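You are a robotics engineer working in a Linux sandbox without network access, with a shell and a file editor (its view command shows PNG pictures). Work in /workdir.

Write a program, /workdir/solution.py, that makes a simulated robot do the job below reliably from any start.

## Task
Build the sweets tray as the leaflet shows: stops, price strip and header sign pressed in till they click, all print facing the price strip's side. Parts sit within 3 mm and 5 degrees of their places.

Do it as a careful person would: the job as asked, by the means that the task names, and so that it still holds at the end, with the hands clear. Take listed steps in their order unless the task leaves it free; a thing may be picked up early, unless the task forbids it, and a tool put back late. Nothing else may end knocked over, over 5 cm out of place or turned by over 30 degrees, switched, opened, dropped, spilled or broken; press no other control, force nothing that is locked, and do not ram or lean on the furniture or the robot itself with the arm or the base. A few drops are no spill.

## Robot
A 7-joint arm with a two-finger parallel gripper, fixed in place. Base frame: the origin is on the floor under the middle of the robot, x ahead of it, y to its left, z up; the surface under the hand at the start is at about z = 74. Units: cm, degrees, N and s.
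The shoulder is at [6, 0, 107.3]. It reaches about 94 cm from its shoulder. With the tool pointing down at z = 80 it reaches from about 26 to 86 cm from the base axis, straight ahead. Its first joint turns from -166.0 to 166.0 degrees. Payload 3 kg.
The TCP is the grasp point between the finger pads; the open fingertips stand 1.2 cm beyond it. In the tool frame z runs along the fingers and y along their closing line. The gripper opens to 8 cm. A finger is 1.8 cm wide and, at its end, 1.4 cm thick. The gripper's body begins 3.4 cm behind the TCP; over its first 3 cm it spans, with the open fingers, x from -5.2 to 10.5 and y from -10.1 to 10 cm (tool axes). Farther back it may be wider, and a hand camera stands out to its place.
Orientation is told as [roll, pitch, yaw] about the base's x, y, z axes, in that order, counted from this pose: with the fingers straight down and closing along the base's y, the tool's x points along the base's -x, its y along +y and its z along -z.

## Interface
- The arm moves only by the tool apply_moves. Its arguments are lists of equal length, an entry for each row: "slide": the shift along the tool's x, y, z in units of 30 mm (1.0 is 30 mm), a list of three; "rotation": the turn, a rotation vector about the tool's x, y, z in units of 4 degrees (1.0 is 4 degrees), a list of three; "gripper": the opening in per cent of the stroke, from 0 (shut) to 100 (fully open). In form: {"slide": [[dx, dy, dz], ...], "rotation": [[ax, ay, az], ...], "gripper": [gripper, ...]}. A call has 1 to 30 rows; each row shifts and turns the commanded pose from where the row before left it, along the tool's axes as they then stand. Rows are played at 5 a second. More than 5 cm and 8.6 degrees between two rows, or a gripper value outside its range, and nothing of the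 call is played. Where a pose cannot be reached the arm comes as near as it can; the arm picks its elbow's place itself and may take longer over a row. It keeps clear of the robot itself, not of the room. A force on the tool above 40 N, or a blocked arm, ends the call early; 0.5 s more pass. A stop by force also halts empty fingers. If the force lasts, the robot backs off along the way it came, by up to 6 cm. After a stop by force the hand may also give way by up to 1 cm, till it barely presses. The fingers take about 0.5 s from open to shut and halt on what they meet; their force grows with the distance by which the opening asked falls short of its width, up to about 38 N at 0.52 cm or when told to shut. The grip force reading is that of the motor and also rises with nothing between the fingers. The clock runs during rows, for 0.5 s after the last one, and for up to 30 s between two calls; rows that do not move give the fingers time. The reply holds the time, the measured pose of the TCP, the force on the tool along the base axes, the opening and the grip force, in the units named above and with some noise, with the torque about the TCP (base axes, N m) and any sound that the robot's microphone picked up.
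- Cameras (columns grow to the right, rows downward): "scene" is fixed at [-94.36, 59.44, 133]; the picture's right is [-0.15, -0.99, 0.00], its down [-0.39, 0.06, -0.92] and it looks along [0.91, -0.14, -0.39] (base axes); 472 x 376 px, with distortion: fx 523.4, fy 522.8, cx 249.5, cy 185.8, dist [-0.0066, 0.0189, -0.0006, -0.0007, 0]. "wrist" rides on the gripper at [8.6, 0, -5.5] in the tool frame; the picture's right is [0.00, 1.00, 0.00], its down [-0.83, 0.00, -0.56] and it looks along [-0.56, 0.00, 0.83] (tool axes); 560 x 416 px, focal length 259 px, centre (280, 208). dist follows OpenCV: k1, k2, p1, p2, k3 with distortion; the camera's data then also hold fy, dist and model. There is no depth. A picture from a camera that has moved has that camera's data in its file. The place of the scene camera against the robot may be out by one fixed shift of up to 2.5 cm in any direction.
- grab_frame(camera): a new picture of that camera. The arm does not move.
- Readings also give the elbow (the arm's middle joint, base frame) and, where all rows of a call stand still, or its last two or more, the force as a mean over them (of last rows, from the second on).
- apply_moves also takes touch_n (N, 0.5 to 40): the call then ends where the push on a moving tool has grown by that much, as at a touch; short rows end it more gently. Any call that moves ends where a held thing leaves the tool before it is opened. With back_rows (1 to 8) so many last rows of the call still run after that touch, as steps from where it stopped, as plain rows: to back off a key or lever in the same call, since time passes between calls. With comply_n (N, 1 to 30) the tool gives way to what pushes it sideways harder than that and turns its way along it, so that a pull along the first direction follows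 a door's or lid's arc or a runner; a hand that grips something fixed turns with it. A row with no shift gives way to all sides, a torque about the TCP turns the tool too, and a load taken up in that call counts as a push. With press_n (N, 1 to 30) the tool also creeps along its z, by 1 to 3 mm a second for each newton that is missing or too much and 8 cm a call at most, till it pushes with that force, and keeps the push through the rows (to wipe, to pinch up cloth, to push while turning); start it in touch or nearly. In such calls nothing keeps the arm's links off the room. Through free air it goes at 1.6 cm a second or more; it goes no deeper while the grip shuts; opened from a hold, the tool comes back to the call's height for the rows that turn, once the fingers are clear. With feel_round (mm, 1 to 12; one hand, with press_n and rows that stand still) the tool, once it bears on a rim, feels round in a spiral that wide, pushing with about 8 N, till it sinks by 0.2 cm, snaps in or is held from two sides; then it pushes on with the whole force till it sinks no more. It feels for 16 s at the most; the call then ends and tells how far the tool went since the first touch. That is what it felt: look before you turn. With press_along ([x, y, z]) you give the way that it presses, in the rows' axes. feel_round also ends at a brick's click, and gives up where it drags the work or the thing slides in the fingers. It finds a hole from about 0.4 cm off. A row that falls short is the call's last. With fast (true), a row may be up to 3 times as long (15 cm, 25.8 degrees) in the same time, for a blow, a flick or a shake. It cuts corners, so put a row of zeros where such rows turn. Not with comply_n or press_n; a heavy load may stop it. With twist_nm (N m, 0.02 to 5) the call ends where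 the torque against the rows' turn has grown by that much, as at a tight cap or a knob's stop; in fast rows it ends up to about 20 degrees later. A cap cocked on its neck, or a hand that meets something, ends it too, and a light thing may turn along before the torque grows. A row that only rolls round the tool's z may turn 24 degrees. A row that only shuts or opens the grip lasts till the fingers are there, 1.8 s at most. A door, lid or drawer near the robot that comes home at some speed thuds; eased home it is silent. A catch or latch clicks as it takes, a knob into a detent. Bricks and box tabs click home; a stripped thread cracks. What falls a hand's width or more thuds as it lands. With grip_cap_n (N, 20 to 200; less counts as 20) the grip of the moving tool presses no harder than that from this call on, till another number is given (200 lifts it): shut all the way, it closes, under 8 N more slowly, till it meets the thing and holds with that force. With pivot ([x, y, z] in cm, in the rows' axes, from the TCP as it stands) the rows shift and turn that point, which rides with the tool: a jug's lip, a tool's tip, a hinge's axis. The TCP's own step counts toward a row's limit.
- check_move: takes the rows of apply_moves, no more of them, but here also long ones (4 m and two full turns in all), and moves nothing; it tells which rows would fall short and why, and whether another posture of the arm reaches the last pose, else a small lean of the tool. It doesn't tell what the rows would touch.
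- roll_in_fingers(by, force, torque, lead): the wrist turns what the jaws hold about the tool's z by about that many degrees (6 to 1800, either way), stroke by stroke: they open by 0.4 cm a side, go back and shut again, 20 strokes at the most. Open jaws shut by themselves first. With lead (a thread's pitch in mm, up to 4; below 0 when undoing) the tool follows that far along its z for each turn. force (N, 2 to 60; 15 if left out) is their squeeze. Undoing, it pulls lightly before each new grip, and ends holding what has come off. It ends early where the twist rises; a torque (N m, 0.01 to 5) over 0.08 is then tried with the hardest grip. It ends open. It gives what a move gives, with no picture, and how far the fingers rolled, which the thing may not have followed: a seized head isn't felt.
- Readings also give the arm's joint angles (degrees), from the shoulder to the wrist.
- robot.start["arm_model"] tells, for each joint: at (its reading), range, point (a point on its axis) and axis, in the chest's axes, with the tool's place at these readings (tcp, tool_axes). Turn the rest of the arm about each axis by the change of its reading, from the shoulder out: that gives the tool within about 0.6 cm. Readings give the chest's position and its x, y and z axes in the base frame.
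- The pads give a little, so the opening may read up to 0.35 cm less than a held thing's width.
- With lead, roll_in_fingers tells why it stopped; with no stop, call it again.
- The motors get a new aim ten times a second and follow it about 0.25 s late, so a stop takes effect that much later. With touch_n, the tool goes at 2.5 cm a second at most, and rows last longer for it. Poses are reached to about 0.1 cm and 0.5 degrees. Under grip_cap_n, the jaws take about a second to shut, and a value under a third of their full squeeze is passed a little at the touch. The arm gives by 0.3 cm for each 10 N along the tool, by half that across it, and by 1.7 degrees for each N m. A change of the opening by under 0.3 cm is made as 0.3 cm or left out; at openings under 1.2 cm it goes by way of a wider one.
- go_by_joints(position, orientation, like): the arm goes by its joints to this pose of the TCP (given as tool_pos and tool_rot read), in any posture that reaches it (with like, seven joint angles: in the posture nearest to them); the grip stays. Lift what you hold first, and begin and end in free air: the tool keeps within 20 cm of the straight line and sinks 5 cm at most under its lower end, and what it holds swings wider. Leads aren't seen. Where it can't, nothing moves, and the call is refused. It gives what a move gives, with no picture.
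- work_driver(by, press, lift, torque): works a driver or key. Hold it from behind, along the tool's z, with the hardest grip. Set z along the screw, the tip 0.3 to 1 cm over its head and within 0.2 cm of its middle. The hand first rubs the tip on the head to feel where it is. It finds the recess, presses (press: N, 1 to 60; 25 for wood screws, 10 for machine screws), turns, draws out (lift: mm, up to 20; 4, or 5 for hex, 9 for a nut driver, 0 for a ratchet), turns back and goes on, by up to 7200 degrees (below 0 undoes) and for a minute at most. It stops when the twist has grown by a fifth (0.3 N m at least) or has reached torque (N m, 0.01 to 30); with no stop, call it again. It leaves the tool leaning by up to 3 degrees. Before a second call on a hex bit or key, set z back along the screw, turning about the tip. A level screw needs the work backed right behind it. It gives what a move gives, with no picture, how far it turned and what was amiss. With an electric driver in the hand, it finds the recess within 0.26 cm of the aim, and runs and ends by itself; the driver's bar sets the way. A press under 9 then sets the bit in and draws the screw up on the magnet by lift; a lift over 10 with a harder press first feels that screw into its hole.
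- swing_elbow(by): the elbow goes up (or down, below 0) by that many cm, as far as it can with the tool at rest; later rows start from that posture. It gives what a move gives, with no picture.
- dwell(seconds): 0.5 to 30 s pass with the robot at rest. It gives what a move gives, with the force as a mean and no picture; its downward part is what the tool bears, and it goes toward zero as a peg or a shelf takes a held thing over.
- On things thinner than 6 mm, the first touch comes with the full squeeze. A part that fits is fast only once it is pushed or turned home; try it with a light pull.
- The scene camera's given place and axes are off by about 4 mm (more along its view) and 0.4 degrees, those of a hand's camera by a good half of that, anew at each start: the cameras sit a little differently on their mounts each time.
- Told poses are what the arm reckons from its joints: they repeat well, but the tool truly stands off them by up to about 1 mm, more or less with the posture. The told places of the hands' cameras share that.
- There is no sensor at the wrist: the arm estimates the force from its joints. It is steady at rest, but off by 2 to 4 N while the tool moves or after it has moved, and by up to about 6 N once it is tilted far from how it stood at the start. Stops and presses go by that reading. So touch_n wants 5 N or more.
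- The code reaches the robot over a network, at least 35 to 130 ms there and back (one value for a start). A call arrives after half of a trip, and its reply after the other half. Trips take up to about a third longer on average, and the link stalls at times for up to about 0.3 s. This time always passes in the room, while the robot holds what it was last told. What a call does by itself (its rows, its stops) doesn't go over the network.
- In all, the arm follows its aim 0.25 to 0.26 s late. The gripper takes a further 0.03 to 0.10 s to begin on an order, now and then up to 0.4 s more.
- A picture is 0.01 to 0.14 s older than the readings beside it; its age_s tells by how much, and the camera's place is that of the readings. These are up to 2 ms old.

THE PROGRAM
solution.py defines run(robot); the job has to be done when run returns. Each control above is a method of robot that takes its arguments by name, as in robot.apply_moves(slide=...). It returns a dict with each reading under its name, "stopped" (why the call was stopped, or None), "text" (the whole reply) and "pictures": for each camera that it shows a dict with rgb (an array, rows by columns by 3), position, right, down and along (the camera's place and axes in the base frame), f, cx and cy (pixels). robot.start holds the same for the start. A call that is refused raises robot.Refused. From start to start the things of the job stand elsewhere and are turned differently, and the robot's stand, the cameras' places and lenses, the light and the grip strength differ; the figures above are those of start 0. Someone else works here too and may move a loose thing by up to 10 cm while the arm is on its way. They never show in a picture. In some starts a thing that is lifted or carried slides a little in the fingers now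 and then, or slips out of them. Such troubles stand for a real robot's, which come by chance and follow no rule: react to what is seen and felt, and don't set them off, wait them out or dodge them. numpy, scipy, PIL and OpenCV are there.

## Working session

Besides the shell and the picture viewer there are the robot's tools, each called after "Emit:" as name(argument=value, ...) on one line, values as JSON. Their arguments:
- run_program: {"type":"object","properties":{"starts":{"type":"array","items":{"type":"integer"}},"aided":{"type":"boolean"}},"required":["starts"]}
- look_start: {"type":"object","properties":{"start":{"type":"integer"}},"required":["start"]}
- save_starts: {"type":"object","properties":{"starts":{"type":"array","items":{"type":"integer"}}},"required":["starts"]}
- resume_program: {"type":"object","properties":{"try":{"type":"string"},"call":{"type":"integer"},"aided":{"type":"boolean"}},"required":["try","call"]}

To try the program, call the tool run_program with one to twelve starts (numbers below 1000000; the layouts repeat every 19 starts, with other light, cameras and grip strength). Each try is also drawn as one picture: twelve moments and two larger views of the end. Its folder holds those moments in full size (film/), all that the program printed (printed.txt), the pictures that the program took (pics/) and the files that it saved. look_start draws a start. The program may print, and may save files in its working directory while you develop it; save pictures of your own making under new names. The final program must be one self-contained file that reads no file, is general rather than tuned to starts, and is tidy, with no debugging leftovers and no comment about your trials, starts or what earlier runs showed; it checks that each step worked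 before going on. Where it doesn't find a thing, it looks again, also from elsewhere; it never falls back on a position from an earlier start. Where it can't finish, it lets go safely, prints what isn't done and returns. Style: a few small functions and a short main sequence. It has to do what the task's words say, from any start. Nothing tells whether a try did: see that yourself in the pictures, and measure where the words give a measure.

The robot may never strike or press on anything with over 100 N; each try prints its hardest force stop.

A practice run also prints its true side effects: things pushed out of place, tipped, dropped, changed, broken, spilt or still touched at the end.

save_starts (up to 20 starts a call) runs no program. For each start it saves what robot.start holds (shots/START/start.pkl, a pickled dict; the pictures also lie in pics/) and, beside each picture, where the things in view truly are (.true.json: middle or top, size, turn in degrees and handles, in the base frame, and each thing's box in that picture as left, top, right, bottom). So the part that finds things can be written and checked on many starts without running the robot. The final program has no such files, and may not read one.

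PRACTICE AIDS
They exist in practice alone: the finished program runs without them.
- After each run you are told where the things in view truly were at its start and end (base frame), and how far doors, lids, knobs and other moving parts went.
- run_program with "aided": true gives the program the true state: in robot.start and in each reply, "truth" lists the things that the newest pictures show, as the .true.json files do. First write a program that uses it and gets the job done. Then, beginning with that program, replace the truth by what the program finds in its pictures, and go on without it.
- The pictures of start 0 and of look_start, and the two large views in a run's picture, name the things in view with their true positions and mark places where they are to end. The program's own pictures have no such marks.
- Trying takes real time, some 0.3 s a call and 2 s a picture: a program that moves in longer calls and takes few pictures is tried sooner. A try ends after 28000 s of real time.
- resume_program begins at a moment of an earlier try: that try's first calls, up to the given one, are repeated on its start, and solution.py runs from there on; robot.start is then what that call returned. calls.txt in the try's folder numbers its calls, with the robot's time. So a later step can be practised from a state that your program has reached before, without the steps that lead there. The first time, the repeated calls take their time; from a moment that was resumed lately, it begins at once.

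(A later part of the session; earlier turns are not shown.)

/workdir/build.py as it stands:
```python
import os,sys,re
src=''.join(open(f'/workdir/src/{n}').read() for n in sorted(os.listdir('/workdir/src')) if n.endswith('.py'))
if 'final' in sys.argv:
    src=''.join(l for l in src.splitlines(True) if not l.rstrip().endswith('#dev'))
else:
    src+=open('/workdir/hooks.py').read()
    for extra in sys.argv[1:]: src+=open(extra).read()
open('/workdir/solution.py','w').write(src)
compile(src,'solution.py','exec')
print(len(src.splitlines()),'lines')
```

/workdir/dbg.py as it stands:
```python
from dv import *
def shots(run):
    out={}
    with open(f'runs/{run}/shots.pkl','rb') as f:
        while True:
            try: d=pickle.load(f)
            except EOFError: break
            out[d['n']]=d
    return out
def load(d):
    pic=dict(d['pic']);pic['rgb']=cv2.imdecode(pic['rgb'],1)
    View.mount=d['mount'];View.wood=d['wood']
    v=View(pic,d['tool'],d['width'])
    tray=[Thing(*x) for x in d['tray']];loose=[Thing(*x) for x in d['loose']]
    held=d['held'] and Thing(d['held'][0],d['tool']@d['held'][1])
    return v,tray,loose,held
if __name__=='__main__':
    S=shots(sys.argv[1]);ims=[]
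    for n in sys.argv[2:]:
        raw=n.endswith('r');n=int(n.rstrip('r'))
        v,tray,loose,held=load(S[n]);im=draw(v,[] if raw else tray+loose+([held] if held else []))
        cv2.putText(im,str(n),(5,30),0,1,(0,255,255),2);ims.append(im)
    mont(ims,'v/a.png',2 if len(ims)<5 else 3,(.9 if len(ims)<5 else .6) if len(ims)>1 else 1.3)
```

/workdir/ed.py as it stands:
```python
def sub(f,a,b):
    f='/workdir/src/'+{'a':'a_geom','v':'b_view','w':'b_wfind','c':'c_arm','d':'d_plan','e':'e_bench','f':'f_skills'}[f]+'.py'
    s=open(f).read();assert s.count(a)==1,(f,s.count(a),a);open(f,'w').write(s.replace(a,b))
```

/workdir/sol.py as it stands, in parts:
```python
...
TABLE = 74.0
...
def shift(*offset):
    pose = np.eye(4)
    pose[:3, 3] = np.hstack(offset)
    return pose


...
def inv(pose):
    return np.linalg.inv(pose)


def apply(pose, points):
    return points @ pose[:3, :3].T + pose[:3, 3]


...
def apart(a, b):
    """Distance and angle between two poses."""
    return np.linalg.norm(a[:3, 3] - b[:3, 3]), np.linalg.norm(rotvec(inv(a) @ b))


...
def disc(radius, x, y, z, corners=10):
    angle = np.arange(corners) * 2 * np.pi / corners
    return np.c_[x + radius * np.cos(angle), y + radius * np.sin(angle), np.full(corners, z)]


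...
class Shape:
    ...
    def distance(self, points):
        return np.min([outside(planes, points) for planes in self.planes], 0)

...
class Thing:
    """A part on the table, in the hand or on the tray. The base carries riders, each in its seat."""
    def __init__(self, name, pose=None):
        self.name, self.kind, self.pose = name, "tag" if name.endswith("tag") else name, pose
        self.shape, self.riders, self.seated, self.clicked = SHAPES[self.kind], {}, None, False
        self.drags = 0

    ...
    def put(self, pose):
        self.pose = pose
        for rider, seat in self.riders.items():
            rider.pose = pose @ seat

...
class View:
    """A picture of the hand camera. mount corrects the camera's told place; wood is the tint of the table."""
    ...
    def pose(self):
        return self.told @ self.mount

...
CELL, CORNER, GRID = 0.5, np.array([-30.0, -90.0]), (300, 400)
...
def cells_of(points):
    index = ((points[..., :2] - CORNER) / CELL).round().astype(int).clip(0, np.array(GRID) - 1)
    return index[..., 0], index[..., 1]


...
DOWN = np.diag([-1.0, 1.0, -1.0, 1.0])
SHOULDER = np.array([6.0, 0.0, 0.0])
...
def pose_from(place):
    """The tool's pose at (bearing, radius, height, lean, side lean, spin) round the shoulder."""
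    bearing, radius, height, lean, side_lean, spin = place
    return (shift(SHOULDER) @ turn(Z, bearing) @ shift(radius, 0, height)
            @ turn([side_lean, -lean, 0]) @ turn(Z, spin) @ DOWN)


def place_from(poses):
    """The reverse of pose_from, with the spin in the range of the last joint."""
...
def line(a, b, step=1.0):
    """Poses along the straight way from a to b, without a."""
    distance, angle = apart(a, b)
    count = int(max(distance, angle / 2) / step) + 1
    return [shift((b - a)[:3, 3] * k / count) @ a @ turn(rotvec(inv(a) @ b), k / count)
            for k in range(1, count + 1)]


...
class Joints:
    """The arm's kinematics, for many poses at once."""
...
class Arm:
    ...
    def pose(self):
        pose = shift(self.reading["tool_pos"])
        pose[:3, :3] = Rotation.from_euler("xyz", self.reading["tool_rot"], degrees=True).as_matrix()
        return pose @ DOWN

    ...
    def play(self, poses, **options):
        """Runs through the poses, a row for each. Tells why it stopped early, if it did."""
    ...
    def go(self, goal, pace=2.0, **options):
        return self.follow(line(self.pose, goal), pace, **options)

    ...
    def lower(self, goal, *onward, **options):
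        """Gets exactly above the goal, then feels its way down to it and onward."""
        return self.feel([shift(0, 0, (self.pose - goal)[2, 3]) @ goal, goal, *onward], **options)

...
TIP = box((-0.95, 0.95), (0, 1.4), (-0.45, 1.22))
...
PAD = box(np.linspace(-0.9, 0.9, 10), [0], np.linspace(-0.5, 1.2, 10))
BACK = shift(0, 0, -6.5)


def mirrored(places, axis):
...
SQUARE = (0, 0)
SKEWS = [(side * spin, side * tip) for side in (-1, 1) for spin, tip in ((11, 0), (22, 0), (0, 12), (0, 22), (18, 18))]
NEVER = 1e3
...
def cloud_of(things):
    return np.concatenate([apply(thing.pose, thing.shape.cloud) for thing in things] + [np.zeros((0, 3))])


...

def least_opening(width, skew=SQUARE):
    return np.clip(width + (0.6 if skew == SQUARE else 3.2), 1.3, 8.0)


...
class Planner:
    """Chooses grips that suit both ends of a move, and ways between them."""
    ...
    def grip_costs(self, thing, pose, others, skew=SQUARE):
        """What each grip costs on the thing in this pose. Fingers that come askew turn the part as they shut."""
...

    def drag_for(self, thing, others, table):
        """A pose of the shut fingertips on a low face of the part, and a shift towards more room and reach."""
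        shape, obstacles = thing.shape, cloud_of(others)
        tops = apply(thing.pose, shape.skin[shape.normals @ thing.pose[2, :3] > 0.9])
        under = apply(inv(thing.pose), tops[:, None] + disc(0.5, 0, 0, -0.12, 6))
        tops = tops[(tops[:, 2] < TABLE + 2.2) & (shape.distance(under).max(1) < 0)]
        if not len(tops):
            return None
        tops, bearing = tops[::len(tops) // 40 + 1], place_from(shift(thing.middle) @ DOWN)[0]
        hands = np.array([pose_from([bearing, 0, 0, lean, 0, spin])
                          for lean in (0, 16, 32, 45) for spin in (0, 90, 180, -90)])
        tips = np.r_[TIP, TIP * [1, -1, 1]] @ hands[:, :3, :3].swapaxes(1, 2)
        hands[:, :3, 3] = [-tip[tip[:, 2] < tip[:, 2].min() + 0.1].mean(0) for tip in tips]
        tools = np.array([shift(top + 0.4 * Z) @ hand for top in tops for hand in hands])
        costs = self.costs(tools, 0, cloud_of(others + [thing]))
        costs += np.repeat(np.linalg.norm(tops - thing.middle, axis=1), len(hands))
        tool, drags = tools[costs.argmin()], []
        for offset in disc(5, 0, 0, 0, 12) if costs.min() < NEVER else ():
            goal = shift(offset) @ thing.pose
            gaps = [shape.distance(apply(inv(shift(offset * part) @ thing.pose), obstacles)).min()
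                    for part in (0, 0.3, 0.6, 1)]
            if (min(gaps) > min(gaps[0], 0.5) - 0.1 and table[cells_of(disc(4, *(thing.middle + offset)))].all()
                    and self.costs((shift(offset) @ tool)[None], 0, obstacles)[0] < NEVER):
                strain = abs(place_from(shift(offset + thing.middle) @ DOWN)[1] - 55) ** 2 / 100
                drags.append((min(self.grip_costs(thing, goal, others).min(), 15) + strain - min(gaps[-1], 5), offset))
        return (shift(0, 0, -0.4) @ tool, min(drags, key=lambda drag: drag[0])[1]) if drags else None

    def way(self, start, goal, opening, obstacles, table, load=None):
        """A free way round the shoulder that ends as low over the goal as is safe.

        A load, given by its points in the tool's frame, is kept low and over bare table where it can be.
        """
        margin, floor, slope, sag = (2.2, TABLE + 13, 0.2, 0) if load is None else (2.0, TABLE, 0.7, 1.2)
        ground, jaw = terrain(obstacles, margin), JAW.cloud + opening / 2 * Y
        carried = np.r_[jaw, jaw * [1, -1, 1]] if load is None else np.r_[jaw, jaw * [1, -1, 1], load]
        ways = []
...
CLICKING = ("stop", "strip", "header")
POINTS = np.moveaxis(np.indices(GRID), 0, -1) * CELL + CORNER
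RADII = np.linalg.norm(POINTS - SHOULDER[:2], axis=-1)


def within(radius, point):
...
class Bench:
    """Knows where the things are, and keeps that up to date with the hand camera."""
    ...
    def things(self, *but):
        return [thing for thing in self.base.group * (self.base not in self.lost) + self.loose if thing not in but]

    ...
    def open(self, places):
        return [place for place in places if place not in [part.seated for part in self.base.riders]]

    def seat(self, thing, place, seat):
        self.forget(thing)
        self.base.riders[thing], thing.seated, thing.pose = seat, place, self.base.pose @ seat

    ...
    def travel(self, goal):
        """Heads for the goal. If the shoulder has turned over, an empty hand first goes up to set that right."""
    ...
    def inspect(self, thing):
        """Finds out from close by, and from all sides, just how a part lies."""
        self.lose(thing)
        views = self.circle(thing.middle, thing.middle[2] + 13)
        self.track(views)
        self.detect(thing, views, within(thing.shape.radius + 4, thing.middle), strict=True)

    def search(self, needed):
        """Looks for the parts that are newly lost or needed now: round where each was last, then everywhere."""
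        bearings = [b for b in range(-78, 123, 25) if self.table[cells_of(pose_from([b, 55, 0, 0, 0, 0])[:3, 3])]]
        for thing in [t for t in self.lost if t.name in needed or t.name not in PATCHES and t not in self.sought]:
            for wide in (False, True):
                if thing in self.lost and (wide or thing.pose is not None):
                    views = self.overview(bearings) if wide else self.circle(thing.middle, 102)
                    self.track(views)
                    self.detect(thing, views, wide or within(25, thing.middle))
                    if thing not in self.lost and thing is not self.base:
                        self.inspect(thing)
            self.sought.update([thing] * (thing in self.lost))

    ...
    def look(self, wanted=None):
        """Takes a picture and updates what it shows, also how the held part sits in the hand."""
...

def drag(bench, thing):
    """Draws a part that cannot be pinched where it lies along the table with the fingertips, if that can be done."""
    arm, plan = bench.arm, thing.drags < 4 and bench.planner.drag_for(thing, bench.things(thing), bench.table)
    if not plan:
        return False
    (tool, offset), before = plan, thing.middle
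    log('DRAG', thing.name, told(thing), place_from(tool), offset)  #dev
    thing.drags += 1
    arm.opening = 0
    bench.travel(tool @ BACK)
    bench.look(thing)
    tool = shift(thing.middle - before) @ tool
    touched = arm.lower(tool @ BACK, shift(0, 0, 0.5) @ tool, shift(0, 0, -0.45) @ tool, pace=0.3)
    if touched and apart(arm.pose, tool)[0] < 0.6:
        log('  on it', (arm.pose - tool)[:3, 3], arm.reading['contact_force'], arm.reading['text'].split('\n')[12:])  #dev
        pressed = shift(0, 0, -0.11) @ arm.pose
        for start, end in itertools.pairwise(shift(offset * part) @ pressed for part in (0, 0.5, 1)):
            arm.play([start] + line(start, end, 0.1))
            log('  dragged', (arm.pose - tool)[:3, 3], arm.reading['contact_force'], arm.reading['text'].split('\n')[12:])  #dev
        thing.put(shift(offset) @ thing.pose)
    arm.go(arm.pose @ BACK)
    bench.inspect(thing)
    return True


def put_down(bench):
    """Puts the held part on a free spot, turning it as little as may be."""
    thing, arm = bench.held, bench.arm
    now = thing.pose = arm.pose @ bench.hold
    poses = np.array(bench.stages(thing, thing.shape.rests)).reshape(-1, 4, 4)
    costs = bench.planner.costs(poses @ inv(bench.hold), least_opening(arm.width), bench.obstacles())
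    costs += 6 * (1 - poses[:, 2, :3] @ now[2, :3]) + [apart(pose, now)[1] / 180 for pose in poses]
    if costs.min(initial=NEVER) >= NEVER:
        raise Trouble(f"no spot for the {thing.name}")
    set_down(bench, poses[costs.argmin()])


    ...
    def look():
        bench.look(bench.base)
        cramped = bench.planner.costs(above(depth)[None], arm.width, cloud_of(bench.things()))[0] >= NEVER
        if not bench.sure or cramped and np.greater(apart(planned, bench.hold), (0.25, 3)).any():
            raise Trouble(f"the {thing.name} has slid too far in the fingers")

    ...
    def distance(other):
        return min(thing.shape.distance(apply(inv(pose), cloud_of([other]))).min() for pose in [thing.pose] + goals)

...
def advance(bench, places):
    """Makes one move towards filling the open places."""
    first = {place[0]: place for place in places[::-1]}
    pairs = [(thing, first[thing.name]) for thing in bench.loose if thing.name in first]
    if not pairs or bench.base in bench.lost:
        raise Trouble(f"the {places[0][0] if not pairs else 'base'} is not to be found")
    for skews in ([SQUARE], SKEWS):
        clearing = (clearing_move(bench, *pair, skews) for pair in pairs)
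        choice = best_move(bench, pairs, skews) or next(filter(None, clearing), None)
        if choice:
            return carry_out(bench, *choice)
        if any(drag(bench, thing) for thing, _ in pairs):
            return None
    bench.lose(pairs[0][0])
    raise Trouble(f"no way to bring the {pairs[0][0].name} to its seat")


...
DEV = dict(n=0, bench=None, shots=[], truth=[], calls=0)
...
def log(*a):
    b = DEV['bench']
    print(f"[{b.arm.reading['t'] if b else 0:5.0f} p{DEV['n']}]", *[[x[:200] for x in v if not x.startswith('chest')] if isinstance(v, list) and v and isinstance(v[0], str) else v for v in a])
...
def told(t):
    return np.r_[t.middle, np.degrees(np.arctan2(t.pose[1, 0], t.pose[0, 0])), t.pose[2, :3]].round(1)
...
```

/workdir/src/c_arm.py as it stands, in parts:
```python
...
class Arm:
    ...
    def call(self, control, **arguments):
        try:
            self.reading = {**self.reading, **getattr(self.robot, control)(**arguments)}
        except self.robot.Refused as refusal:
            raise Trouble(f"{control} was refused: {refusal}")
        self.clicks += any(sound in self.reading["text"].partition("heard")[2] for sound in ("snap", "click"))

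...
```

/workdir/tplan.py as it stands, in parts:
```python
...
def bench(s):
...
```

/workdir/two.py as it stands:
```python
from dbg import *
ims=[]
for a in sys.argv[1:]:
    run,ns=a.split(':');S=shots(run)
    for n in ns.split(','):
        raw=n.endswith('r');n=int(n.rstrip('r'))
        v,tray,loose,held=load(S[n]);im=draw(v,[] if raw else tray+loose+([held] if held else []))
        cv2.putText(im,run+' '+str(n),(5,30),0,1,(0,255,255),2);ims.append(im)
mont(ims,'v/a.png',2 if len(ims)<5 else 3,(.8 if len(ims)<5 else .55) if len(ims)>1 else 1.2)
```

```bash
cd /workdir && export OMP_NUM_THREADS=1 OPENBLAS_NUM_THREADS=1 && cat > e2.py <<'E'
from ed import sub
s=open('src/d_plan.py').read()
a=s.index('    def drag_for(');b=s.index('    def way(')
s=s[:a]+'''    def shifts_for(self, thing, others, table, leeway):
        """Level shifts that run the part into nothing by more than the leeway, the best for room and reach first."""
        obstacles, shifts = cloud_of(others), []
        for offset in disc(5, 0, 0, 0, 12):
            poses = [shift(offset * part) @ thing.pose for part in (0, 0.3, 0.6, 1)]
            gaps = [thing.shape.distance(apply(inv(pose), obstacles)).min() for pose in poses]
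            pinch = min(gaps[0], 0.5) - min(gaps)
            if pinch < leeway and table[cells_of(disc(4, *(thing.middle + offset)))].all():
                strain = abs(place_from(shift(offset + thing.middle) @ DOWN)[1] - 55) ** 2 / 100
                grip = min(self.grip_costs(thing, poses[-1], others).min(), 15)
                shifts.append((grip + strain + 40 * max(pinch, 0) - min(gaps[-1], 5), offset))
        return [offset for _, offset in sorted(shifts, key=lambda pair: pair[0])]

    def slide_for(self, thing, others, table, push):
        """A pose of the shut fingertips just over the part or, to push it, beside it; and their shift from there."""
        obstacles, bearing = cloud_of(others), place_from(shift(thing.middle) @ DOWN)[0]
        hands = np.array([pose_from([bearing, 0, 0, lean, 0, spin])
                          for lean in (0, 16, 32, 45) for spin in (0, 90, 180, -90)])
        tips = np.r_[TIP, TIP * [1, -1, 1]] @ hands[:, :3, :3].swapaxes(1, 2)
        hands[:, :3, 3] = [-tip[tip[:, 2] < tip[:, 2].min() + 0.1].mean(0) for tip in tips]
        for offset in self.shifts_for(thing, others, table, 0.6 if push else 0.1):
            points = cloud_of([thing]) - 0.4 * (offset + Z) if push else low_tops(thing) + HOVER * Z
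            points = points[::len(points) // 40 + 1]
            tools = np.array([shift(point) @ hand for point in points for hand in hands]).reshape(-1, 4, 4)
            costs = self.costs(tools, 0, cloud_of(others + [thing]))
            costs += np.repeat(np.linalg.norm(points - thing.middle, axis=1), len(hands))
            for tool in tools[np.argsort(costs)[:min(60, (costs < NEVER).sum())]]:
                if self.costs(np.array([shift(offset * part) @ tool for part in (0.5, 1)]), 0, obstacles).max() < NEVER:
                    return tool, offset
        return None

'''+s[b:]
open('src/d_plan.py','w').write(s)
sub('d','''def least_opening(''','''def low_tops(thing):
    """Points well inside those faces of a part that look up and lie close over the table."""
    tops = apply(thing.pose, thing.shape.skin[thing.shape.normals @ thing.pose[2, :3] > 0.9])
    under = apply(inv(thing.pose), tops[:, None] + disc(0.5, 0, 0, -0.12, 6))
    return tops[(tops[:, 2] < TABLE + 2.2) & (thing.shape.distance(under).max(1) < 0)]


def least_opening(''')
sub('d','''BACK = shift(0, 0, -6.5)
''','''BACK = shift(0, 0, -6.5)
HOVER = 0.4
''')
s=open('src/f_skills.py').read()
a=s.index('def drag(');b=s.index('def put_down(')
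s=s[:a]+'''def slide(bench, thing, push):
    """Draws a part that cannot be pinched where it lies along with the fingertips, or pushes it, if that can be done."""
    arm = bench.arm
    plan = thing.slides < 6 and bench.planner.slide_for(thing, bench.things(thing), bench.table, push)
    if not plan:
        return False
    (tool, offset), before = plan, thing.middle
    log('PUSH' if push else 'DRAG', thing.name, told(thing), place_from(tool), tool[:3, 3] - thing.middle, offset)  #dev
    thing.slides += 1
    arm.opening = 0
    bench.travel(tool @ BACK)
    bench.look(thing)
    tool = shift(thing.middle - before) @ tool
    if push:
        arm.lower(tool @ BACK, tool, shift(offset) @ tool, pace=0.3)
        log('  pushed', (arm.pose - tool)[:3, 3], arm.reading['contact_force'], arm.reading['text'].split('\\n')[12:])  #dev
    elif arm.lower(tool @ BACK, tool, shift(0, 0, -2.1 * HOVER) @ tool, pace=0.3) and apart(arm.pose, tool)[0] < 1:
        log('  on it', (arm.pose - tool)[:3, 3], arm.reading['contact_force'], arm.reading['text'].split('\\n')[12:])  #dev
        pressed = shift(0, 0, -0.11) @ arm.pose
        for start, end in itertools.pairwise(shift(offset * part) @ pressed for part in (0, 0.5, 1)):
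            arm.play([start] + line(start, end, 0.1))
            log('  dragged', (arm.pose - tool)[:3, 3], arm.reading['contact_force'], arm.reading['text'].split('\\n')[12:])  #dev
    thing.put(shift((arm.pose - tool)[:2, 3], 0) @ thing.pose)
    arm.go(arm.pose @ BACK)
    bench.inspect(thing)
    return True


'''+s[b:]
open('src/f_skills.py','w').write(s)
sub('f','''    for skews in ([SQUARE], SKEWS):
''','''    for skews, push in (([SQUARE], False), (SKEWS, True)):
''')
sub('f','any(drag(bench, thing) for','any(slide(bench, thing, push) for')
sub('v','self.drags = 0','self.slides = 0')
sub('e','''        bearings = [b for b in range(-78, 123, 25) if self.table[cells_of(pose_from([b, 55, 0, 0, 0, 0])[:3, 3])]]
''','''        bearings = [b for b in range(-78, 123, 25) if self.table[(np.abs(BEARINGS - b) < 8) & (RADII < 85)].any()]
''')
sub('e','''RADII = np.linalg.norm(POINTS - SHOULDER[:2], axis=-1)
''','''RADII = np.linalg.norm(POINTS - SHOULDER[:2], axis=-1)
BEARINGS = np.degrees(np.arctan2(POINTS[..., 1], POINTS[..., 0] - SHOULDER[0]))
''')
E
python e2.py && cat > t20.py <<'E'
from dbg import *
import sol
class R:
    start=pickle.load(open('shots/1/start.pkl','rb'))
PL=Planner(Joints(R.start))
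S=shots('023_start1914');d=S[134]
v,tray,loose,held=load(d)
table=np.unpackbits(d['table']).reshape(GRID)>0
t=Thing('header',pickle.load(open('hdr.pkl','rb')))
for push in (False,True):
    t0=time.time();p=PL.slide_for(t,tray+loose,table,push);print(time.time()-t0)
    if p: print(place_from(p[0]),apply(inv(tray[0].pose),p[0][:3,3]),p[1]@tray[0].pose[:3,:3])
print([o@tray[0].pose[:3,:3] for o in PL.shifts_for(t,tray+loose,table,.6)])
for r in ['023_start1912','023_start1914','023_start1934','023_start1900','023_start1917']:
    d=shots(r)[17];table=np.unpackbits(d['table']).reshape(GRID)>0
    print(r,[b for b in range(-78, 123, 25) if table[(np.abs(BEARINGS - b) < 8) & (RADII < 85)].any()])
E
python t20.py; grep -n "104[0-9]\.\| 99[0-9]\.\|100[0-9]\." runs/023_start1914/calls.txt | head -20; ls x_*; cat x_settle.py | head -30
```

```text
0.09032869338989258
0.08938717842102051
[]
023_start1912 [-53, -28, -3, 22, 47]
023_start1914 [-3, 22, 47, 72, 97]
023_start1934 [-53, -28, -3, 22, 47]
023_start1900 [-3, 22, 47, 72, 97]
023_start1917 [-3, 22, 47, 72, 97]
524:524 990.3 s apply_moves
525:525 991.7 s apply_moves
526:526 994.8 s apply_moves
527:527 996.2 s apply_moves
528:528 996.2 s grab_frame
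529:529 998.8 s apply_moves
530:530 998.9 s grab_frame
531:531 1000.2 s apply_moves
532:532 1002.2 s apply_moves
533:533 1003.8 s apply_moves
534:534 1005.4 s apply_moves
535:535 1005.4 s grab_frame
536:536 1008.8 s apply_moves
537:537 1008.9 s grab_frame
555:555 1040.0 s swing_elbow
556:556 1040.0 s grab_frame
557:557 1043.4 s apply_moves
558:558 1044.5 s swing_elbow
559:559 1044.6 s grab_frame
x_drag.py
x_drag2.py
x_keys.py
x_probe.py
x_settle.py

def run(robot):
    arm = Arm(robot)
    def err(tag, g): print(tag, np.round(offset(g, arm.pose, g), 3).tolist(), arm.reading['t'])
    def raw(rows):
        arm.reading = robot.apply_moves(slide=[list(r[:3]) for r in rows], rotation=[list(r[3:]) for r in rows], gripper=[100] * len(rows))
    for pl in ([30, 55, 90, 0, 0, 60], [70, 70, 86, 0, 0, -80], [10, 45, 84, 20, 0, 0]):
        g = pose_from(pl)
        arm.follow(sweep(arm.pose, g)); err('arrive', g)
        for k in range(3): raw([[0] * 6]); err('  zero', g)
        if pl[0] == 70:
            print(arm.reading['joint angles']); arm.reading = robot.swing_elbow(by=20); err('  swing', g); print(arm.reading['joint angles'], arm.reading['text'].split('\n')[12:])
        for k in range(4): arm.play([g]); err('  fix', g)
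        raw([[0] * 6]); err('  zero', g)
        g = shift(0, 0, -5) @ g
        arm.go(g, .5, touch_n=7); err('  down', g)
        for k in range(2): raw([[0] * 6]); err('  zero', g)
        raw([[.05 / 3, 0, 0, 0, 0, 0]]); err('  x+.05', g)
        raw([[.05 / 3, 0, 0, 0, 0, 0]]); err('  x+.05', g)
        raw([[0, .05 / 3, 0, 0, 0, 0]]); err('  y+.05', g)
        raw([[0, .05 / 3, 0, 0, 0, 0]]); err('  y+.05', g)
```

```bash
cd /workdir && export OMP_NUM_THREADS=1 OPENBLAS_NUM_THREADS=1 && cat >> t20.py <<'E'
table=np.unpackbits(S[134]['table']).reshape(GRID)>0
obstacles=cloud_of(tray+loose)
for o in disc(5,0,0,0,12):
    print(o@tray[0].pose[:3,:3],table[cells_of(disc(4, *(t.middle + o)))].all(),[np.array([t.shape.distance(apply(inv(shift(o*part+z*Z)@t.pose),obstacles)).min() for part in (0,.3,.6,1)]) for z in (0,.7)])
E
python t20.py | tail -12
```

```text
[ 3.54  3.53 -0.  ] True [array([ 0.04, -0.55, -0.6 , -0.16]), array([ 0.09, -0.19, -0.2 , -0.14])]
[ 1.3   4.83 -0.  ] True [array([ 0.04, -0.65, -0.2 , -0.13]), array([ 0.09, -0.19, -0.18, -0.14])]
[-1.29  4.83 -0.  ] True [array([ 0.04, -0.65, -0.19, -0.13]), array([ 0.09, -0.21, -0.2 , -0.09])]
[-3.53  3.54 -0.  ] True [array([ 0.04, -0.46, -0.66, -0.13]), array([ 0.09, -0.06, -0.14, -0.08])]
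[-4.83  1.3  -0.  ] True [array([ 0.04, -0.15, -0.33, -0.58]), array([0.09, 0.3 , 0.21, 0.01])]
[-4.83 -1.29 -0.  ] True [array([ 0.04, -0.3 , -0.65, -0.7 ]), array([ 0.09, -0.02, -0.16, -0.17])]
[-3.54 -3.53  0.  ] True [array([ 0.04, -0.65, -0.69, -0.69]), array([ 0.09, -0.24, -0.64, -0.67])]
[-1.3  -4.83  0.  ] True [array([ 0.04, -0.68, -0.7 , -0.69]), array([ 0.09, -0.49, -0.65, -0.68])]
[ 1.29 -4.83  0.  ] True [array([ 0.04, -0.67, -0.69, -0.69]), array([ 0.09, -0.43, -0.67, -0.68])]
[ 3.53 -3.54  0.  ] True [array([ 0.04, -0.64, -0.7 , -0.69]), array([ 0.09, -0.18, -0.65, -0.67])]
[ 4.83 -1.3   0.  ] True [array([ 0.04, -0.51, -0.65, -0.5 ]), array([ 0.09, -0.15, -0.05, -0.43])]
[4.83 1.29 0.  ] True [array([ 0.04, -0.69, -0.63, -0.54]), array([ 0.09, -0.11, -0.04, -0.04])]
```

```bash
cd /workdir && export OMP_NUM_THREADS=1 OPENBLAS_NUM_THREADS=1 && cat > e3.py <<'E'
from ed import sub
s=open('src/d_plan.py').read()
a=s.index('    def shifts_for(');b=s.index('    def slide_for(')
s=s[:a]+'''    def shifts_for(self, thing, others, table, ledge):
        """Level shifts that run the part into nothing higher than a ledge, the best for room and reach first."""
        obstacles, shifts = cloud_of(others), []
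        for offset in disc(5, 0, 0, 0, 12):
            poses = [shift(offset * part + ledge * Z) @ thing.pose for part in (0, 0.3, 0.6, 1)]
            gaps = [thing.shape.distance(apply(inv(pose), obstacles)).min() for pose in poses]
            if min(gaps) > min(gaps[0], 0.5) - 0.1 and table[cells_of(disc(4, *(thing.middle + offset)))].all():
                strain = abs(place_from(shift(offset + thing.middle) @ DOWN)[1] - 55) ** 2 / 100
                grip = min(self.grip_costs(thing, shift(offset) @ thing.pose, others).min(), 15)
                shifts.append((grip + strain - min(gaps[-1], 5), offset))
        return [offset for _, offset in sorted(shifts, key=lambda pair: pair[0])]

'''+s[b:]
open('src/d_plan.py','w').write(s)
sub('d','''        for offset in self.shifts_for(thing, others, table, 0.6 if push else 0.1):
''','''        ledges = (0, 0.7, 1.5) if push else (0,)
        for offset in itertools.chain.from_iterable(self.shifts_for(thing, others, table, ledge) for ledge in ledges):
''')
E
python e3.py; sed -i 's/table,.6)/table,.7)/' t20.py; python t20.py | head -4; cat x_drag2.py
```

```text
0.09998822212219238
1.2291831970214844
[37.55 72.1  81.03 15.9   1.79  6.41] [ 8.65 13.93  7.02] [-4.83  1.3  -0.  ]
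[array([-4.83,  1.3 , -0.  ])]

def _run(robot):
    arm = Arm(robot); arm.opening = 0
    def stop():
        r = robot.grab_frame(camera='wrist')
        return min((np.array(u['centre']) for u in r['truth'] if 'stop' in u['name']), key=lambda c: np.linalg.norm(c - arm.pose[:3, 3]))
    level = arm.pose
    c0 = stop()
    ax = np.array([np.cos(np.radians(110)), np.sin(np.radians(110)), 0]); up = np.array([ax[1], -ax[0], 0])
    print('rel', (level[:3, 3] - c0) @ ax, (level[:3, 3] - c0) @ up)
    sign = 1
    for along, depth, pace in ((1.0, .1, .3), (1.0, .1, .1), (1.0, .25, .1), (1.0, .5, .3), (2.0, .1, .3), (2.0, .25, .3), (2.0, .25, .1), (2.0, .5, .3)):
        for d in (ax, -ax):
            arm.lift(2)
            c = stop()
            t = level.copy(); t[:2, 3] = (c + up * along)[:2]
            arm.lower(shift(0, 0, .3) @ t, shift(0, 0, -1) @ t, pace=.3)
            z = arm.pose[2, 3]
            p = shift(0, 0, -depth) @ arm.pose
            s = arm.play([p] * 2 + line(p, shift(2.5 * d) @ p, pace))
            f = arm.reading['contact_force']; went = (arm.pose - p)[:3, 3] @ d
            print(along, depth, pace, 'z', round(z, 2), 'went', round(went, 2), 'moved', (stop() - c).round(1), f, s and s[:60])
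```

```bash
cd /workdir && export OMP_NUM_THREADS=1 OPENBLAS_NUM_THREADS=1 && cat > mkres.py <<'E'
from dbg import *
import base64,zlib
d=shots(sys.argv[1])[int(sys.argv[2])]
st=pickle.load(open('shots/1/start.pkl','rb'))
L=lambda x: None if x is None else np.asarray(x).tolist()
state=dict(mount=L(d['mount']),wood=L(d['wood']),table=base64.b64encode(zlib.compress(d['table'].tobytes())).decode(),tray=[(n,L(p)) for n,p in d['tray']],loose=[(n,L(p)) for n,p in d['loose']],lost=[(n,L(p)) for n,p in d['lost']],seats=[L(s) for s in d['seats']],places=d['places'],model=st['arm_model'],chest=st['chest position'])
open('x_res.py','w').write(f'''
STATE = {state!r}
_init = Bench.__init__
def _again(self, robot):
    import base64, zlib
    robot.start.setdefault('arm_model', STATE['model']); robot.start.setdefault('chest position', STATE['chest'])
    _init(self, robot)
    self.arm.call('dwell', seconds=.5)
    self.arm.opening = self.arm.width
    View.mount, View.wood = np.array(STATE['mount']), np.array(STATE['wood'])
    self.table = np.unpackbits(np.frombuffer(zlib.decompress(base64.b64decode(STATE['table'])), np.uint8)).reshape(GRID) > 0
    mk = lambda l: [Thing(n, None if p is None else np.array(p)) for n, p in l]
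    tray = mk(STATE['tray']); self.base, self.loose, self.lost = tray[0], mk(STATE['loose']), mk(STATE['lost'])
    for t, s, p in zip(tray[1:], STATE['seats'], STATE['places']):
        self.seat(t, tuple(p), np.array(s)); t.clicked = t.kind in CLICKING
    DEV['bench'] = self
Bench.__init__ = _again
Bench.survey = lambda self: None
''')
E
python mkres.py 023_start1914 135 && python build.py x_res.py
```

```text
1828 lines
```

Emit:
resume_program(try="023_start1914", call=559, aided=true)

```text
start 1914: the program ran to its end; ended at 1884 s after 358 calls; force stops 0; side effects: none; picture: runs/029_start1914/film.png
truly, at the start (base frame, cm): display tray base middle [47.2, 40.2, 75.5], turned -45.0 degrees; narrow notched rail middle [36.8, 29.5, 74.8], turned -44.0 degrees; wide notched rail middle [32.7, 24.5, 74.8], turned -41.0 degrees; lane divider middle [30.9, 52.7, 77.1], turned 129.0 degrees; lane divider middle [38.1, 63.1, 77.1], turned 42.0 degrees; lane divider middle [26.6, 60.2, 77.1], turned 122.0 degrees; lane divider middle [9.3, 71.9, 77.1], turned -10.0 degrees; spring pusher middle [49.1, 13.6, 76.9], turned -28.0 degrees; price tag middle [62.5, 28.5, 75.8], turned 18.0 degrees; spring pusher middle [62.6, 14.5, 76.9], turned 139.0 degrees; price tag middle [59.9, 2.1, 75.8], turned -17.0 degrees; spring pusher middle [75.5, 5.1, 76.9], turned 27.0 degrees; price tag middle [62.3, -4.8, 75.8], turned -149.0 degrees; front stop middle [28.1, 83.0, 74.5], turned 69.0 degrees; front stop middle [21.8, 68.0, 74.5], turned -10.0 degrees; front stop middle [19.0, 47.0, 74.5], turned 154.0 degrees
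truly, at the end (base frame, cm): display tray base middle [47.2, 40.2, 75.5], turned -45.0 degrees; narrow notched rail middle [51.4, 44.4, 76.6], turned -45.0 degrees; wide notched rail middle [42.9, 35.9, 76.6], turned -45.0 degrees; lane divider middle [54.9, 33.1, 78.9], turned -45.0 degrees; lane divider middle [40.0, 47.9, 78.9], turned -45.0 degrees; lane divider middle [45.0, 43.0, 78.9], turned -45.0 degrees; lane divider middle [50.0, 38.1, 78.9], turned 135.0 degrees; spring pusher middle [52.5, 35.6, 78.7], turned -45.0 degrees; price tag middle [35.5, 38.3, 78.4], turned -45.0 degrees; spring pusher middle [42.5, 45.4, 78.7], turned -45.0 degrees; price tag middle [40.4, 33.4, 78.4], turned -45.0 degrees; spring pusher middle [47.5, 40.6, 78.7], turned -45.0 degrees; price tag middle [45.4, 28.5, 78.4], turned -45.0 degrees; front stop middle [47.1, 30.2, 78.6], turned 135.0 degrees; front stop middle [42.2, 35.2, 78.6], turned -45.0 degrees; front stop middle [37.2, 40.1, 78.6], turned -45.0 degrees
```

```bash
cd /workdir && grep -vE "travel|^ *$|twist" runs/029_start1914/printed.txt | cut -c1-200 | head -70
```

```text
[ 1066 p4]   detect header 7 [2.78 0.93 0.85]
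[ 1066 p4]   found header [ 56.9  49.1  79.6 -51.   -0.1  -0.9   0.4] None 
[ 1066 p4] LOST header
[ 1091 p8]   detect header 9 [2.8  0.93 0.89]
[ 1091 p8]   found header [ 56.9  49.1  79.6 -51.1  -0.1  -0.9   0.4] None 
[ 1091 p8] PUSH header [ 56.9  49.1  79.6 -51.1  -0.1  -0.9   0.4] [37.56 72.11 81.01 15.9   1.79  6.41] [ 6.25 -5.17  1.45] [-2.5   4.33  0.  ]
[ 1116 p9]   pushed [-0.67  1.4  -0.04] [2.8, -3.3, 4.2] ["stopped in row 5: the force on the tool changed by as much as was asked; the commanded pose now lies on the row's line, as far along as the t
[ 1118 p9] LOST header
[ 1137 p13]   detect header 8 [2.73 0.93 0.9 ]
[ 1137 p13]   found header [ 56.2  49.2  79.1 -45.2  -0.   -0.9   0.4] None 
[ 1137 p13] PUSH header [ 56.2  49.2  79.1 -45.2  -0.   -0.9   0.4] [38.07 71.6  80.68 -0.    0.    6.34] [ 6.18 -5.01  1.62] [-2.5   4.33  0.  ]
[ 1164 p14]   pushed [-0.33  0.85  0.04] [3.8, -1.5, 2.0] ["stopped in row 4: the force on the tool changed by as much as was asked; the commanded pose now lies on the row's line, as far along as the 
[ 1166 p14] LOST header
[ 1185 p18]   detect header 9 [2.73 0.93 0.9 ]
[ 1185 p18]   found header [ 56.2  49.2  78.9 -45.    0.   -0.9   0.4] None 
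[ 1185 p18] LOST header
[ 1185 p18] TROUBLE  []
Trying again: no way to bring the header to its seat.
[ 1217 p22]   detect header 8 [2.78 0.93 0.85]
[ 1217 p22]   found header [ 56.2  49.2  79.  -45.   -0.   -0.9   0.4] None 
[ 1217 p22] LOST header
[ 1242 p26]   detect header 8 [2.8  0.93 0.87]
[ 1242 p26]   found header [ 56.2  49.2  78.9 -45.   -0.   -0.9   0.4] None 
[ 1242 p26] PUSH header [ 56.2  49.2  78.9 -45.   -0.   -0.9   0.4] [38.14 71.65 80.54 -0.    0.    6.33] [ 6.2  -4.98  1.59] [-2.5   4.33  0.  ]
[ 1274 p27]   pushed [-0.25  1.11  0.22] [1.1, -2.0, 1.4] ["stopped in row 4: the force on the tool changed by as much as was asked; the commanded pose now lies on the row's line, as far along as the 
[ 1276 p27] LOST header
[ 1296 p31]   detect header 8 [2.74 0.93 0.92]
[ 1296 p31]   found header [ 56.1  49.5  79.  -42.9  -0.   -0.9   0.4] None 
[ 1296 p31] PUSH header [ 56.1  49.5  79.  -42.9  -0.   -0.9   0.4] [38.41 72.53 80.82 15.91  1.73  6.21] [ 6.73 -4.39  1.81] [-2.5   4.33  0.  ]
[ 1327 p32]   pushed [-0.21  0.81  0.01] [3.0, -3.7, 0.2] ["stopped in row 4: the force on the tool changed by as much as was asked; the commanded pose now lies on the row's line, as far along as the 
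[ 1329 p32] LOST header
[ 1349 p36]   detect header 6 [2.71 0.93 0.88]
[ 1349 p36]   found header [ 56.1  49.3  78.8 -44.8  -0.   -0.9   0.3] None 
[ 1349 p36] PUSH header [ 56.1  49.3  78.8 -44.8  -0.   -0.9   0.3] [38.2  71.73 80.31 -0.    0.    6.32] [ 6.24 -4.94  1.53] [-2.5   4.33  0.  ]
[ 1380 p37]   pushed [-0.29  0.78 -0.01] [4.2, -3.4, 1.9] ["stopped in row 4: the force on the tool changed by as much as was asked; the commanded pose now lies on the row's line, as far along as the 
[ 1382 p37] LOST header
[ 1402 p41]   detect header 8 [2.77 0.93 0.84]
[ 1402 p41]   found header [ 56.1  49.3  78.7 -44.8  -0.   -0.9   0.3] None 
[ 1402 p41] PUSH header [ 56.1  49.3  78.7 -44.8  -0.   -0.9   0.3] [38.28 72.33 80.46 15.9   1.75  6.27] [ 6.65 -4.53  1.74] [-2.5   4.33  0.  ]
[ 1434 p42]   pushed [-0.23  0.85  0.05] [3.5, -4.3, 2.6] ["stopped in row 4: the force on the tool changed by as much as was asked; the commanded pose now lies on the row's line, as far along as the 
[ 1436 p42] LOST header
[ 1457 p46]   detect header 7 [2.73 0.93 0.9 ]
[ 1457 p46]   found header [ 56.3  49.3  78.7 -45.8   0.   -1.    0.2] None 
[ 1457 p46] LOST header
[ 1457 p46] TROUBLE  []
Trying again: no way to bring the header to its seat.
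[ 1494 p50]   detect header 7 [2.84 0.93 0.9 ]
[ 1494 p50]   found header [ 56.3  49.3  78.7 -45.8   0.   -1.    0.2] None 
[ 1494 p50] LOST header
[ 1520 p54]   detect header 10 [2.82 0.93 0.89]
[ 1520 p54]   found header [ 56.3  49.3  78.6 -45.8   0.   -1.    0.2] None 
[ 1520 p54] LOST header
[ 1520 p54] TROUBLE  []
Trying again: no way to bring the header to its seat.
[ 1556 p58]   detect header 8 [2.83 0.94 0.89]
[ 1556 p58]   found header [ 56.3  49.3  78.6 -45.8   0.   -1.    0.2] None 
[ 1556 p58] LOST header
[ 1582 p62]   detect header 9 [2.83 0.93 0.9 ]
[ 1582 p62]   found header [ 56.3  49.3  78.6 -45.8   0.   -1.    0.2] None 
[ 1582 p62] LOST header
[ 1582 p62] TROUBLE  []
Trying again: no way to bring the header to its seat.
[ 1618 p66]   detect header 10 [2.85 0.93 0.92]
[ 1618 p66]   found header [ 56.3  49.3  78.7 -45.9   0.   -1.    0.2] None 
[ 1618 p66] LOST header
[ 1644 p70]   detect header 8 [2.85 0.93 0.92]
[ 1644 p70]   found header [ 56.3  49.3  78.6 -45.9   0.   -1.    0.2] None 
[ 1644 p70] LOST header
[ 1644 p70] TROUBLE  []
Trying again: no way to bring the header to its seat.
```

```bash
cd /workdir && export OMP_NUM_THREADS=1 OPENBLAS_NUM_THREADS=1 && python two.py 029_start1914:9r,12r,44r,45r
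```

```text
(no output)
```

View /workdir/v/a.png

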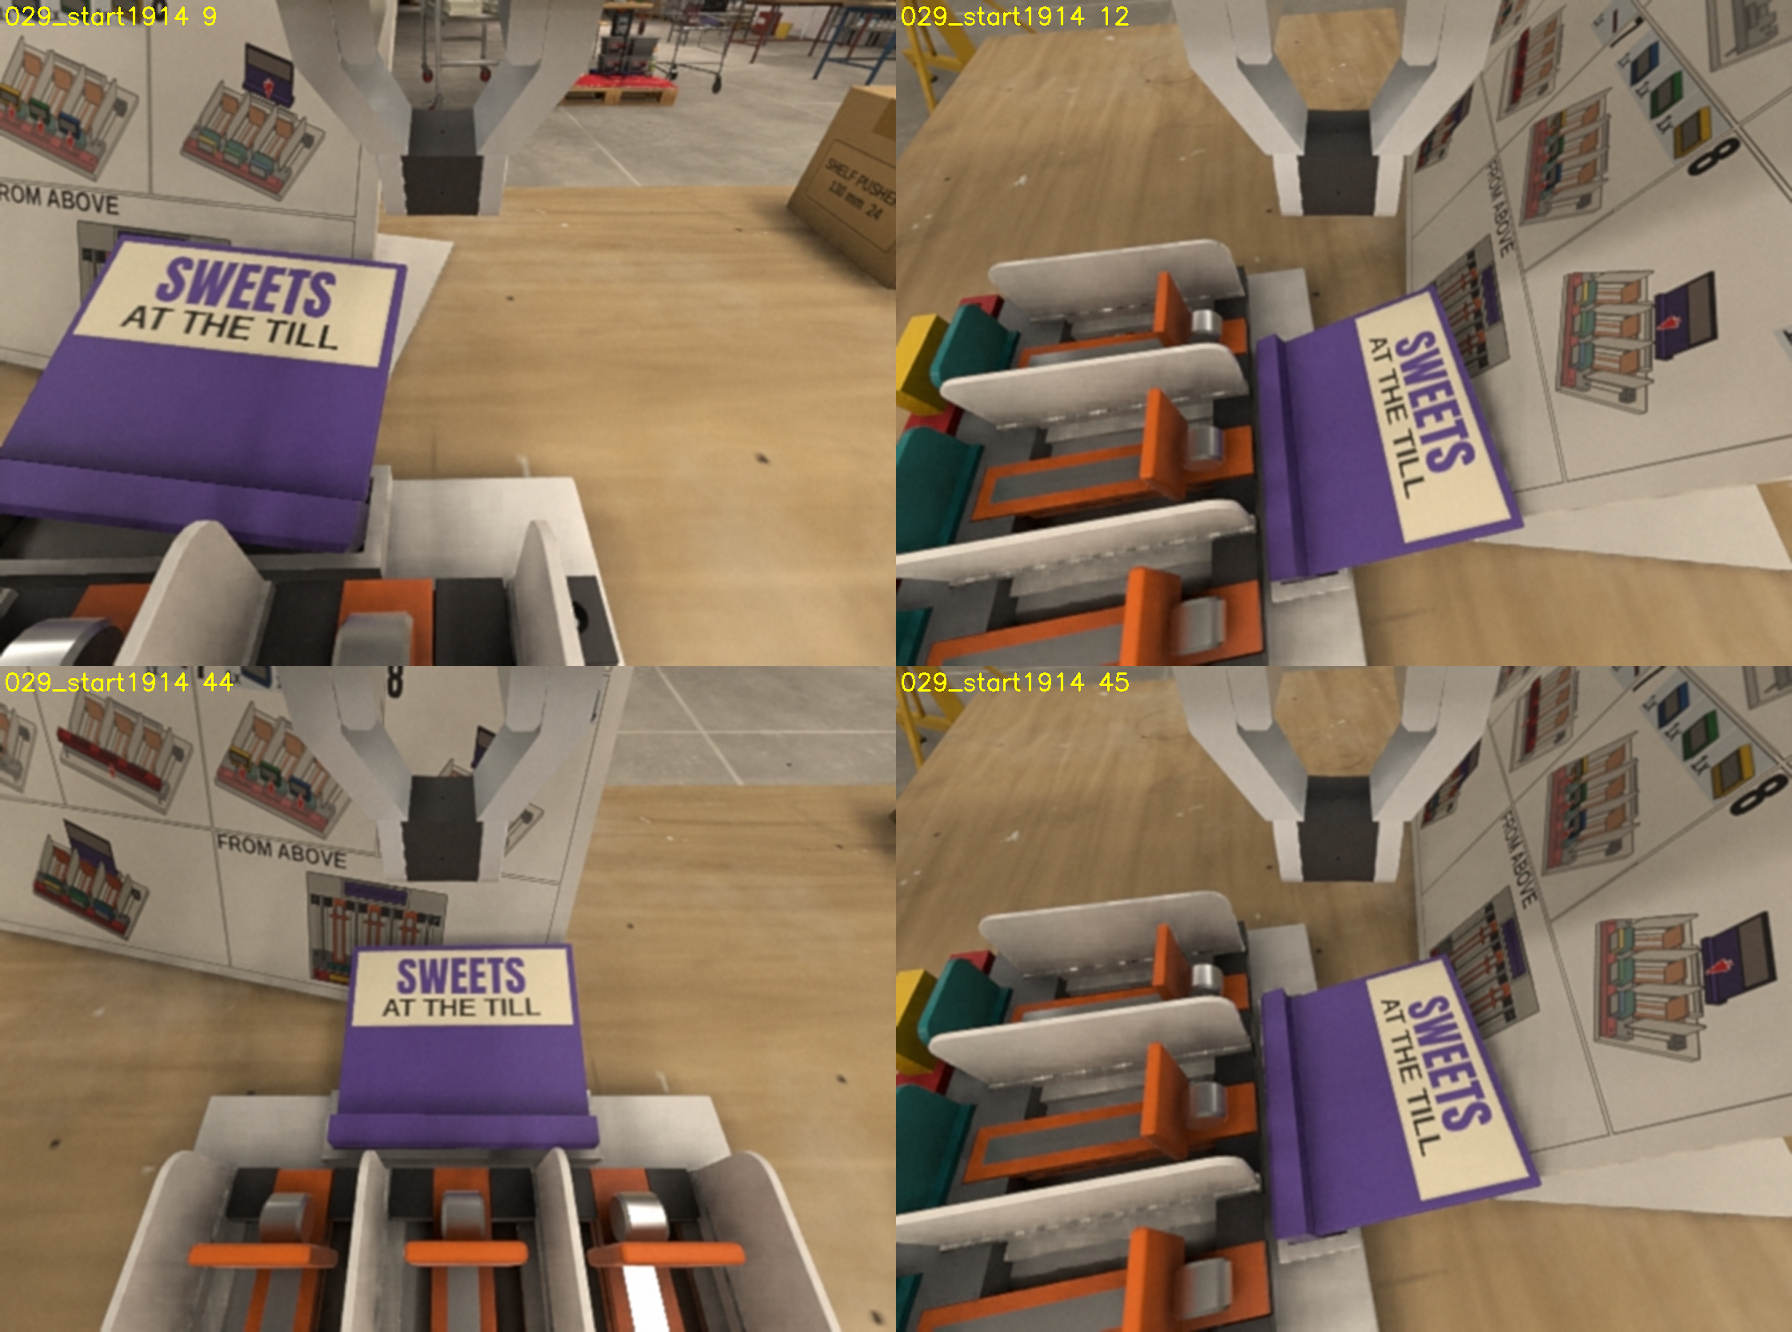

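```bash
cd /workdir && export OMP_NUM_THREADS=1 OPENBLAS_NUM_THREADS=1 && cat > t22.py <<'E'
import glob,re
for f in sorted(glob.glob('runs/01[1-9]_*/printed.txt')+glob.glob('runs/023_*/printed.txt')):
    L=open(f).read().split('\n')
    for i,l in enumerate(L):
        if ('left the tool' in l or 'slipped out' in l) and not any(('left the tool' in m or 'slipped out' in m) for m in L[max(0,i-8):i]):
            mv=[m for m in L[:i] if ' MOVE ' in m][-1:];g=[m for m in L[:i] if 'gripped' in m][-1:]
            prev=[m for m in L[max(0,i-3):i] if m.startswith('[') and 'TROUBLE' not in m][-1:]
            fd=[m for m in L[i:i+40] if ' found ' in m][:1]
            T=lambda s:int(re.search(r'\d+',s)[0])
            tt=[m for m in L[i-1:i+2] if m.startswith('[')][0]
            print(f[5:-12],g and T(tt)-T(g[0]),'s',prev and prev[0][12:22],re.findall(r'row \d+',l)[:1],'seat' if mv and "stage" not in mv[0] else 'stage',fd and fd[0][18:85])
E
python t22.py
```

```text
011_start16 2 s travel [ 3 ['row 8'] seat []
012_start4 2 s travel [ 7 ['row 14'] stage d stop [ 33.4  60.1  74.5 -87.5  -0.   -1.   -0.1] None err [0.1 0.
012_start6 2 s travel [ 9 ['row 22'] stage nd stop [  2.2  77.2  74.5 112.9   0.   -1.   -0.1] None err [-0.1 
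017_start10 1 s  travel [  ['row 9'] seat nd green tag [ 49.9  14.9  75.8 -96.9  -0.    0.    1. ] None err [
017_start11 2 s  travel [1 ['row 5'] seat nd header [ 80.2  35.5  79.2 -18.9  -0.    0.    1. ] None 
017_start2 2 s  travel [3 ['row 13'] seat nd stop [ 35.1  30.7  76.3 -18.6   0.    0.    1. ] None err [-0.1 
017_start6 2 s travel [ 4 ['row 4'] seat d divider [ 32.5  75.7  77.1 125.9  -0.   -0.    1. ] None err [-0.
017_start6 2 s travel [ 9 ['row 20'] stage d stop [  4.6  71.6  74.5 -12.3  -0.   -1.   -0.1] None err [-0.1 -
017_start6 1 s travel [ 9 ['row 28'] stage nd stop [-2.8 72.3 74.5 89.5  0.  -1.  -0.1] None err [ 0.  -0.1  0
017_start6 2 s  travel [  ['row 24'] stage nd blue tag [ 55.6  18.1  76.6 119.6   0.9   0.2  -0.3] None err [ 
019_start31 2 s travel [-1 ['row 4'] seat d divider [51.3 13.8 75.8  0.8 -1.  -0.   0.2] None err [0. 0. 0.] 
023_start1901 1 s travel [ - ['row 30'] stage d stop [  70.1   23.5   76.3 -147.6   -0.     0.    -1. ] None err 
023_start1901 1 s  travel [  ['row 17'] seat nd green tag [  41.    25.4   75.8 -133.9   -0.     0.     1. ] Non
023_start1911 2 s travel [ 7 ['row 13'] stage d stop [ 27.7  63.2  74.5 -87.    0.   -1.   -0.1] None err [-0.1 -
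023_start1911 2 s  travel [  ['row 6'] seat nd strip [  25.5   69.3   74.9 -163.3   -0.    -0.     1. ] None 
023_start1911 2 s  travel [5 ['row 8'] seat nd strip [  38.9   62.2   75.1 -162.2    0.     1.     0. ] None 
023_start1912 1 s travel [-1 ['row 4'] seat d divider [76.1  6.9 74.6 90.8 -1.   0.  -0.2] None err [0. 0. 0.] 
023_start1912 2 s travel [-1 ['row 4'] seat nd divider [ 67.1 -41.3  77.1 141.5  -0.    0.    1. ] None err [ 0
023_start1912 2 s  travel [  ['row 24'] stage nd stop [  58.7   44.7   74.5 -138.7    0.    -1.    -0.1] None err
023_start1912 2 s  travel [- ['row 23'] seat nd blue tag [  57.6  -17.9   75.8 -113.1   -0.    -0.     1. ] None
023_start1914 11 s    in hand [] seat nd header [ 56.9  49.1  79.6 -51.   -0.1  -0.9   0.4] None 
```

```bash
cd /workdir && export OMP_NUM_THREADS=1 OPENBLAS_NUM_THREADS=1 && cat > t23.py <<'E'
from dbg import *
import sol
class R:
    start=pickle.load(open('shots/1/start.pkl','rb'))
PL=Planner(Joints(R.start))
for run,n in (('029_start1914',9),('029_start1914',14),('029_start1914',42)):
    d=shots(run)[n];v,tray,loose,held=load(d)
    t=[x for x in loose if x.name=='header'][0];others=[x for x in tray+loose if x is not t]
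    print(told(t))
    dv=[x for x in tray if x.kind=='divider'];pu=[x for x in tray if x.kind=='pusher']
    for name,gone in [('none',[])]+[([x.seated or apply(inv(tray[0].pose),x.middle)[0].round() for x in g],list(g)) for c in (1,2,4) for g in itertools.combinations(dv,c)]+[('all',dv+pu)]:
        c=PL.grip_costs(t,t.pose,[x for x in others if x not in gone])
        if c.min()<NEVER: print('  ',name,c.min().round(1),PL.grips['header'].poses[c.argmin()][:3,3])
E
python t23.py
```

```text
[ 56.9  49.1  79.6 -51.1  -0.1  -0.9   0.4]
   all 4.3 [ 0.   -1.85  0.7 ]
[ 56.2  49.2  79.1 -45.2  -0.   -0.9   0.4]
   all 5.0 [ 0.   -1.85  0.7 ]
[ 56.1  49.3  78.7 -44.8  -0.   -0.9   0.3]
   all 4.3 [ 0.   -1.85  0.7 ]
```

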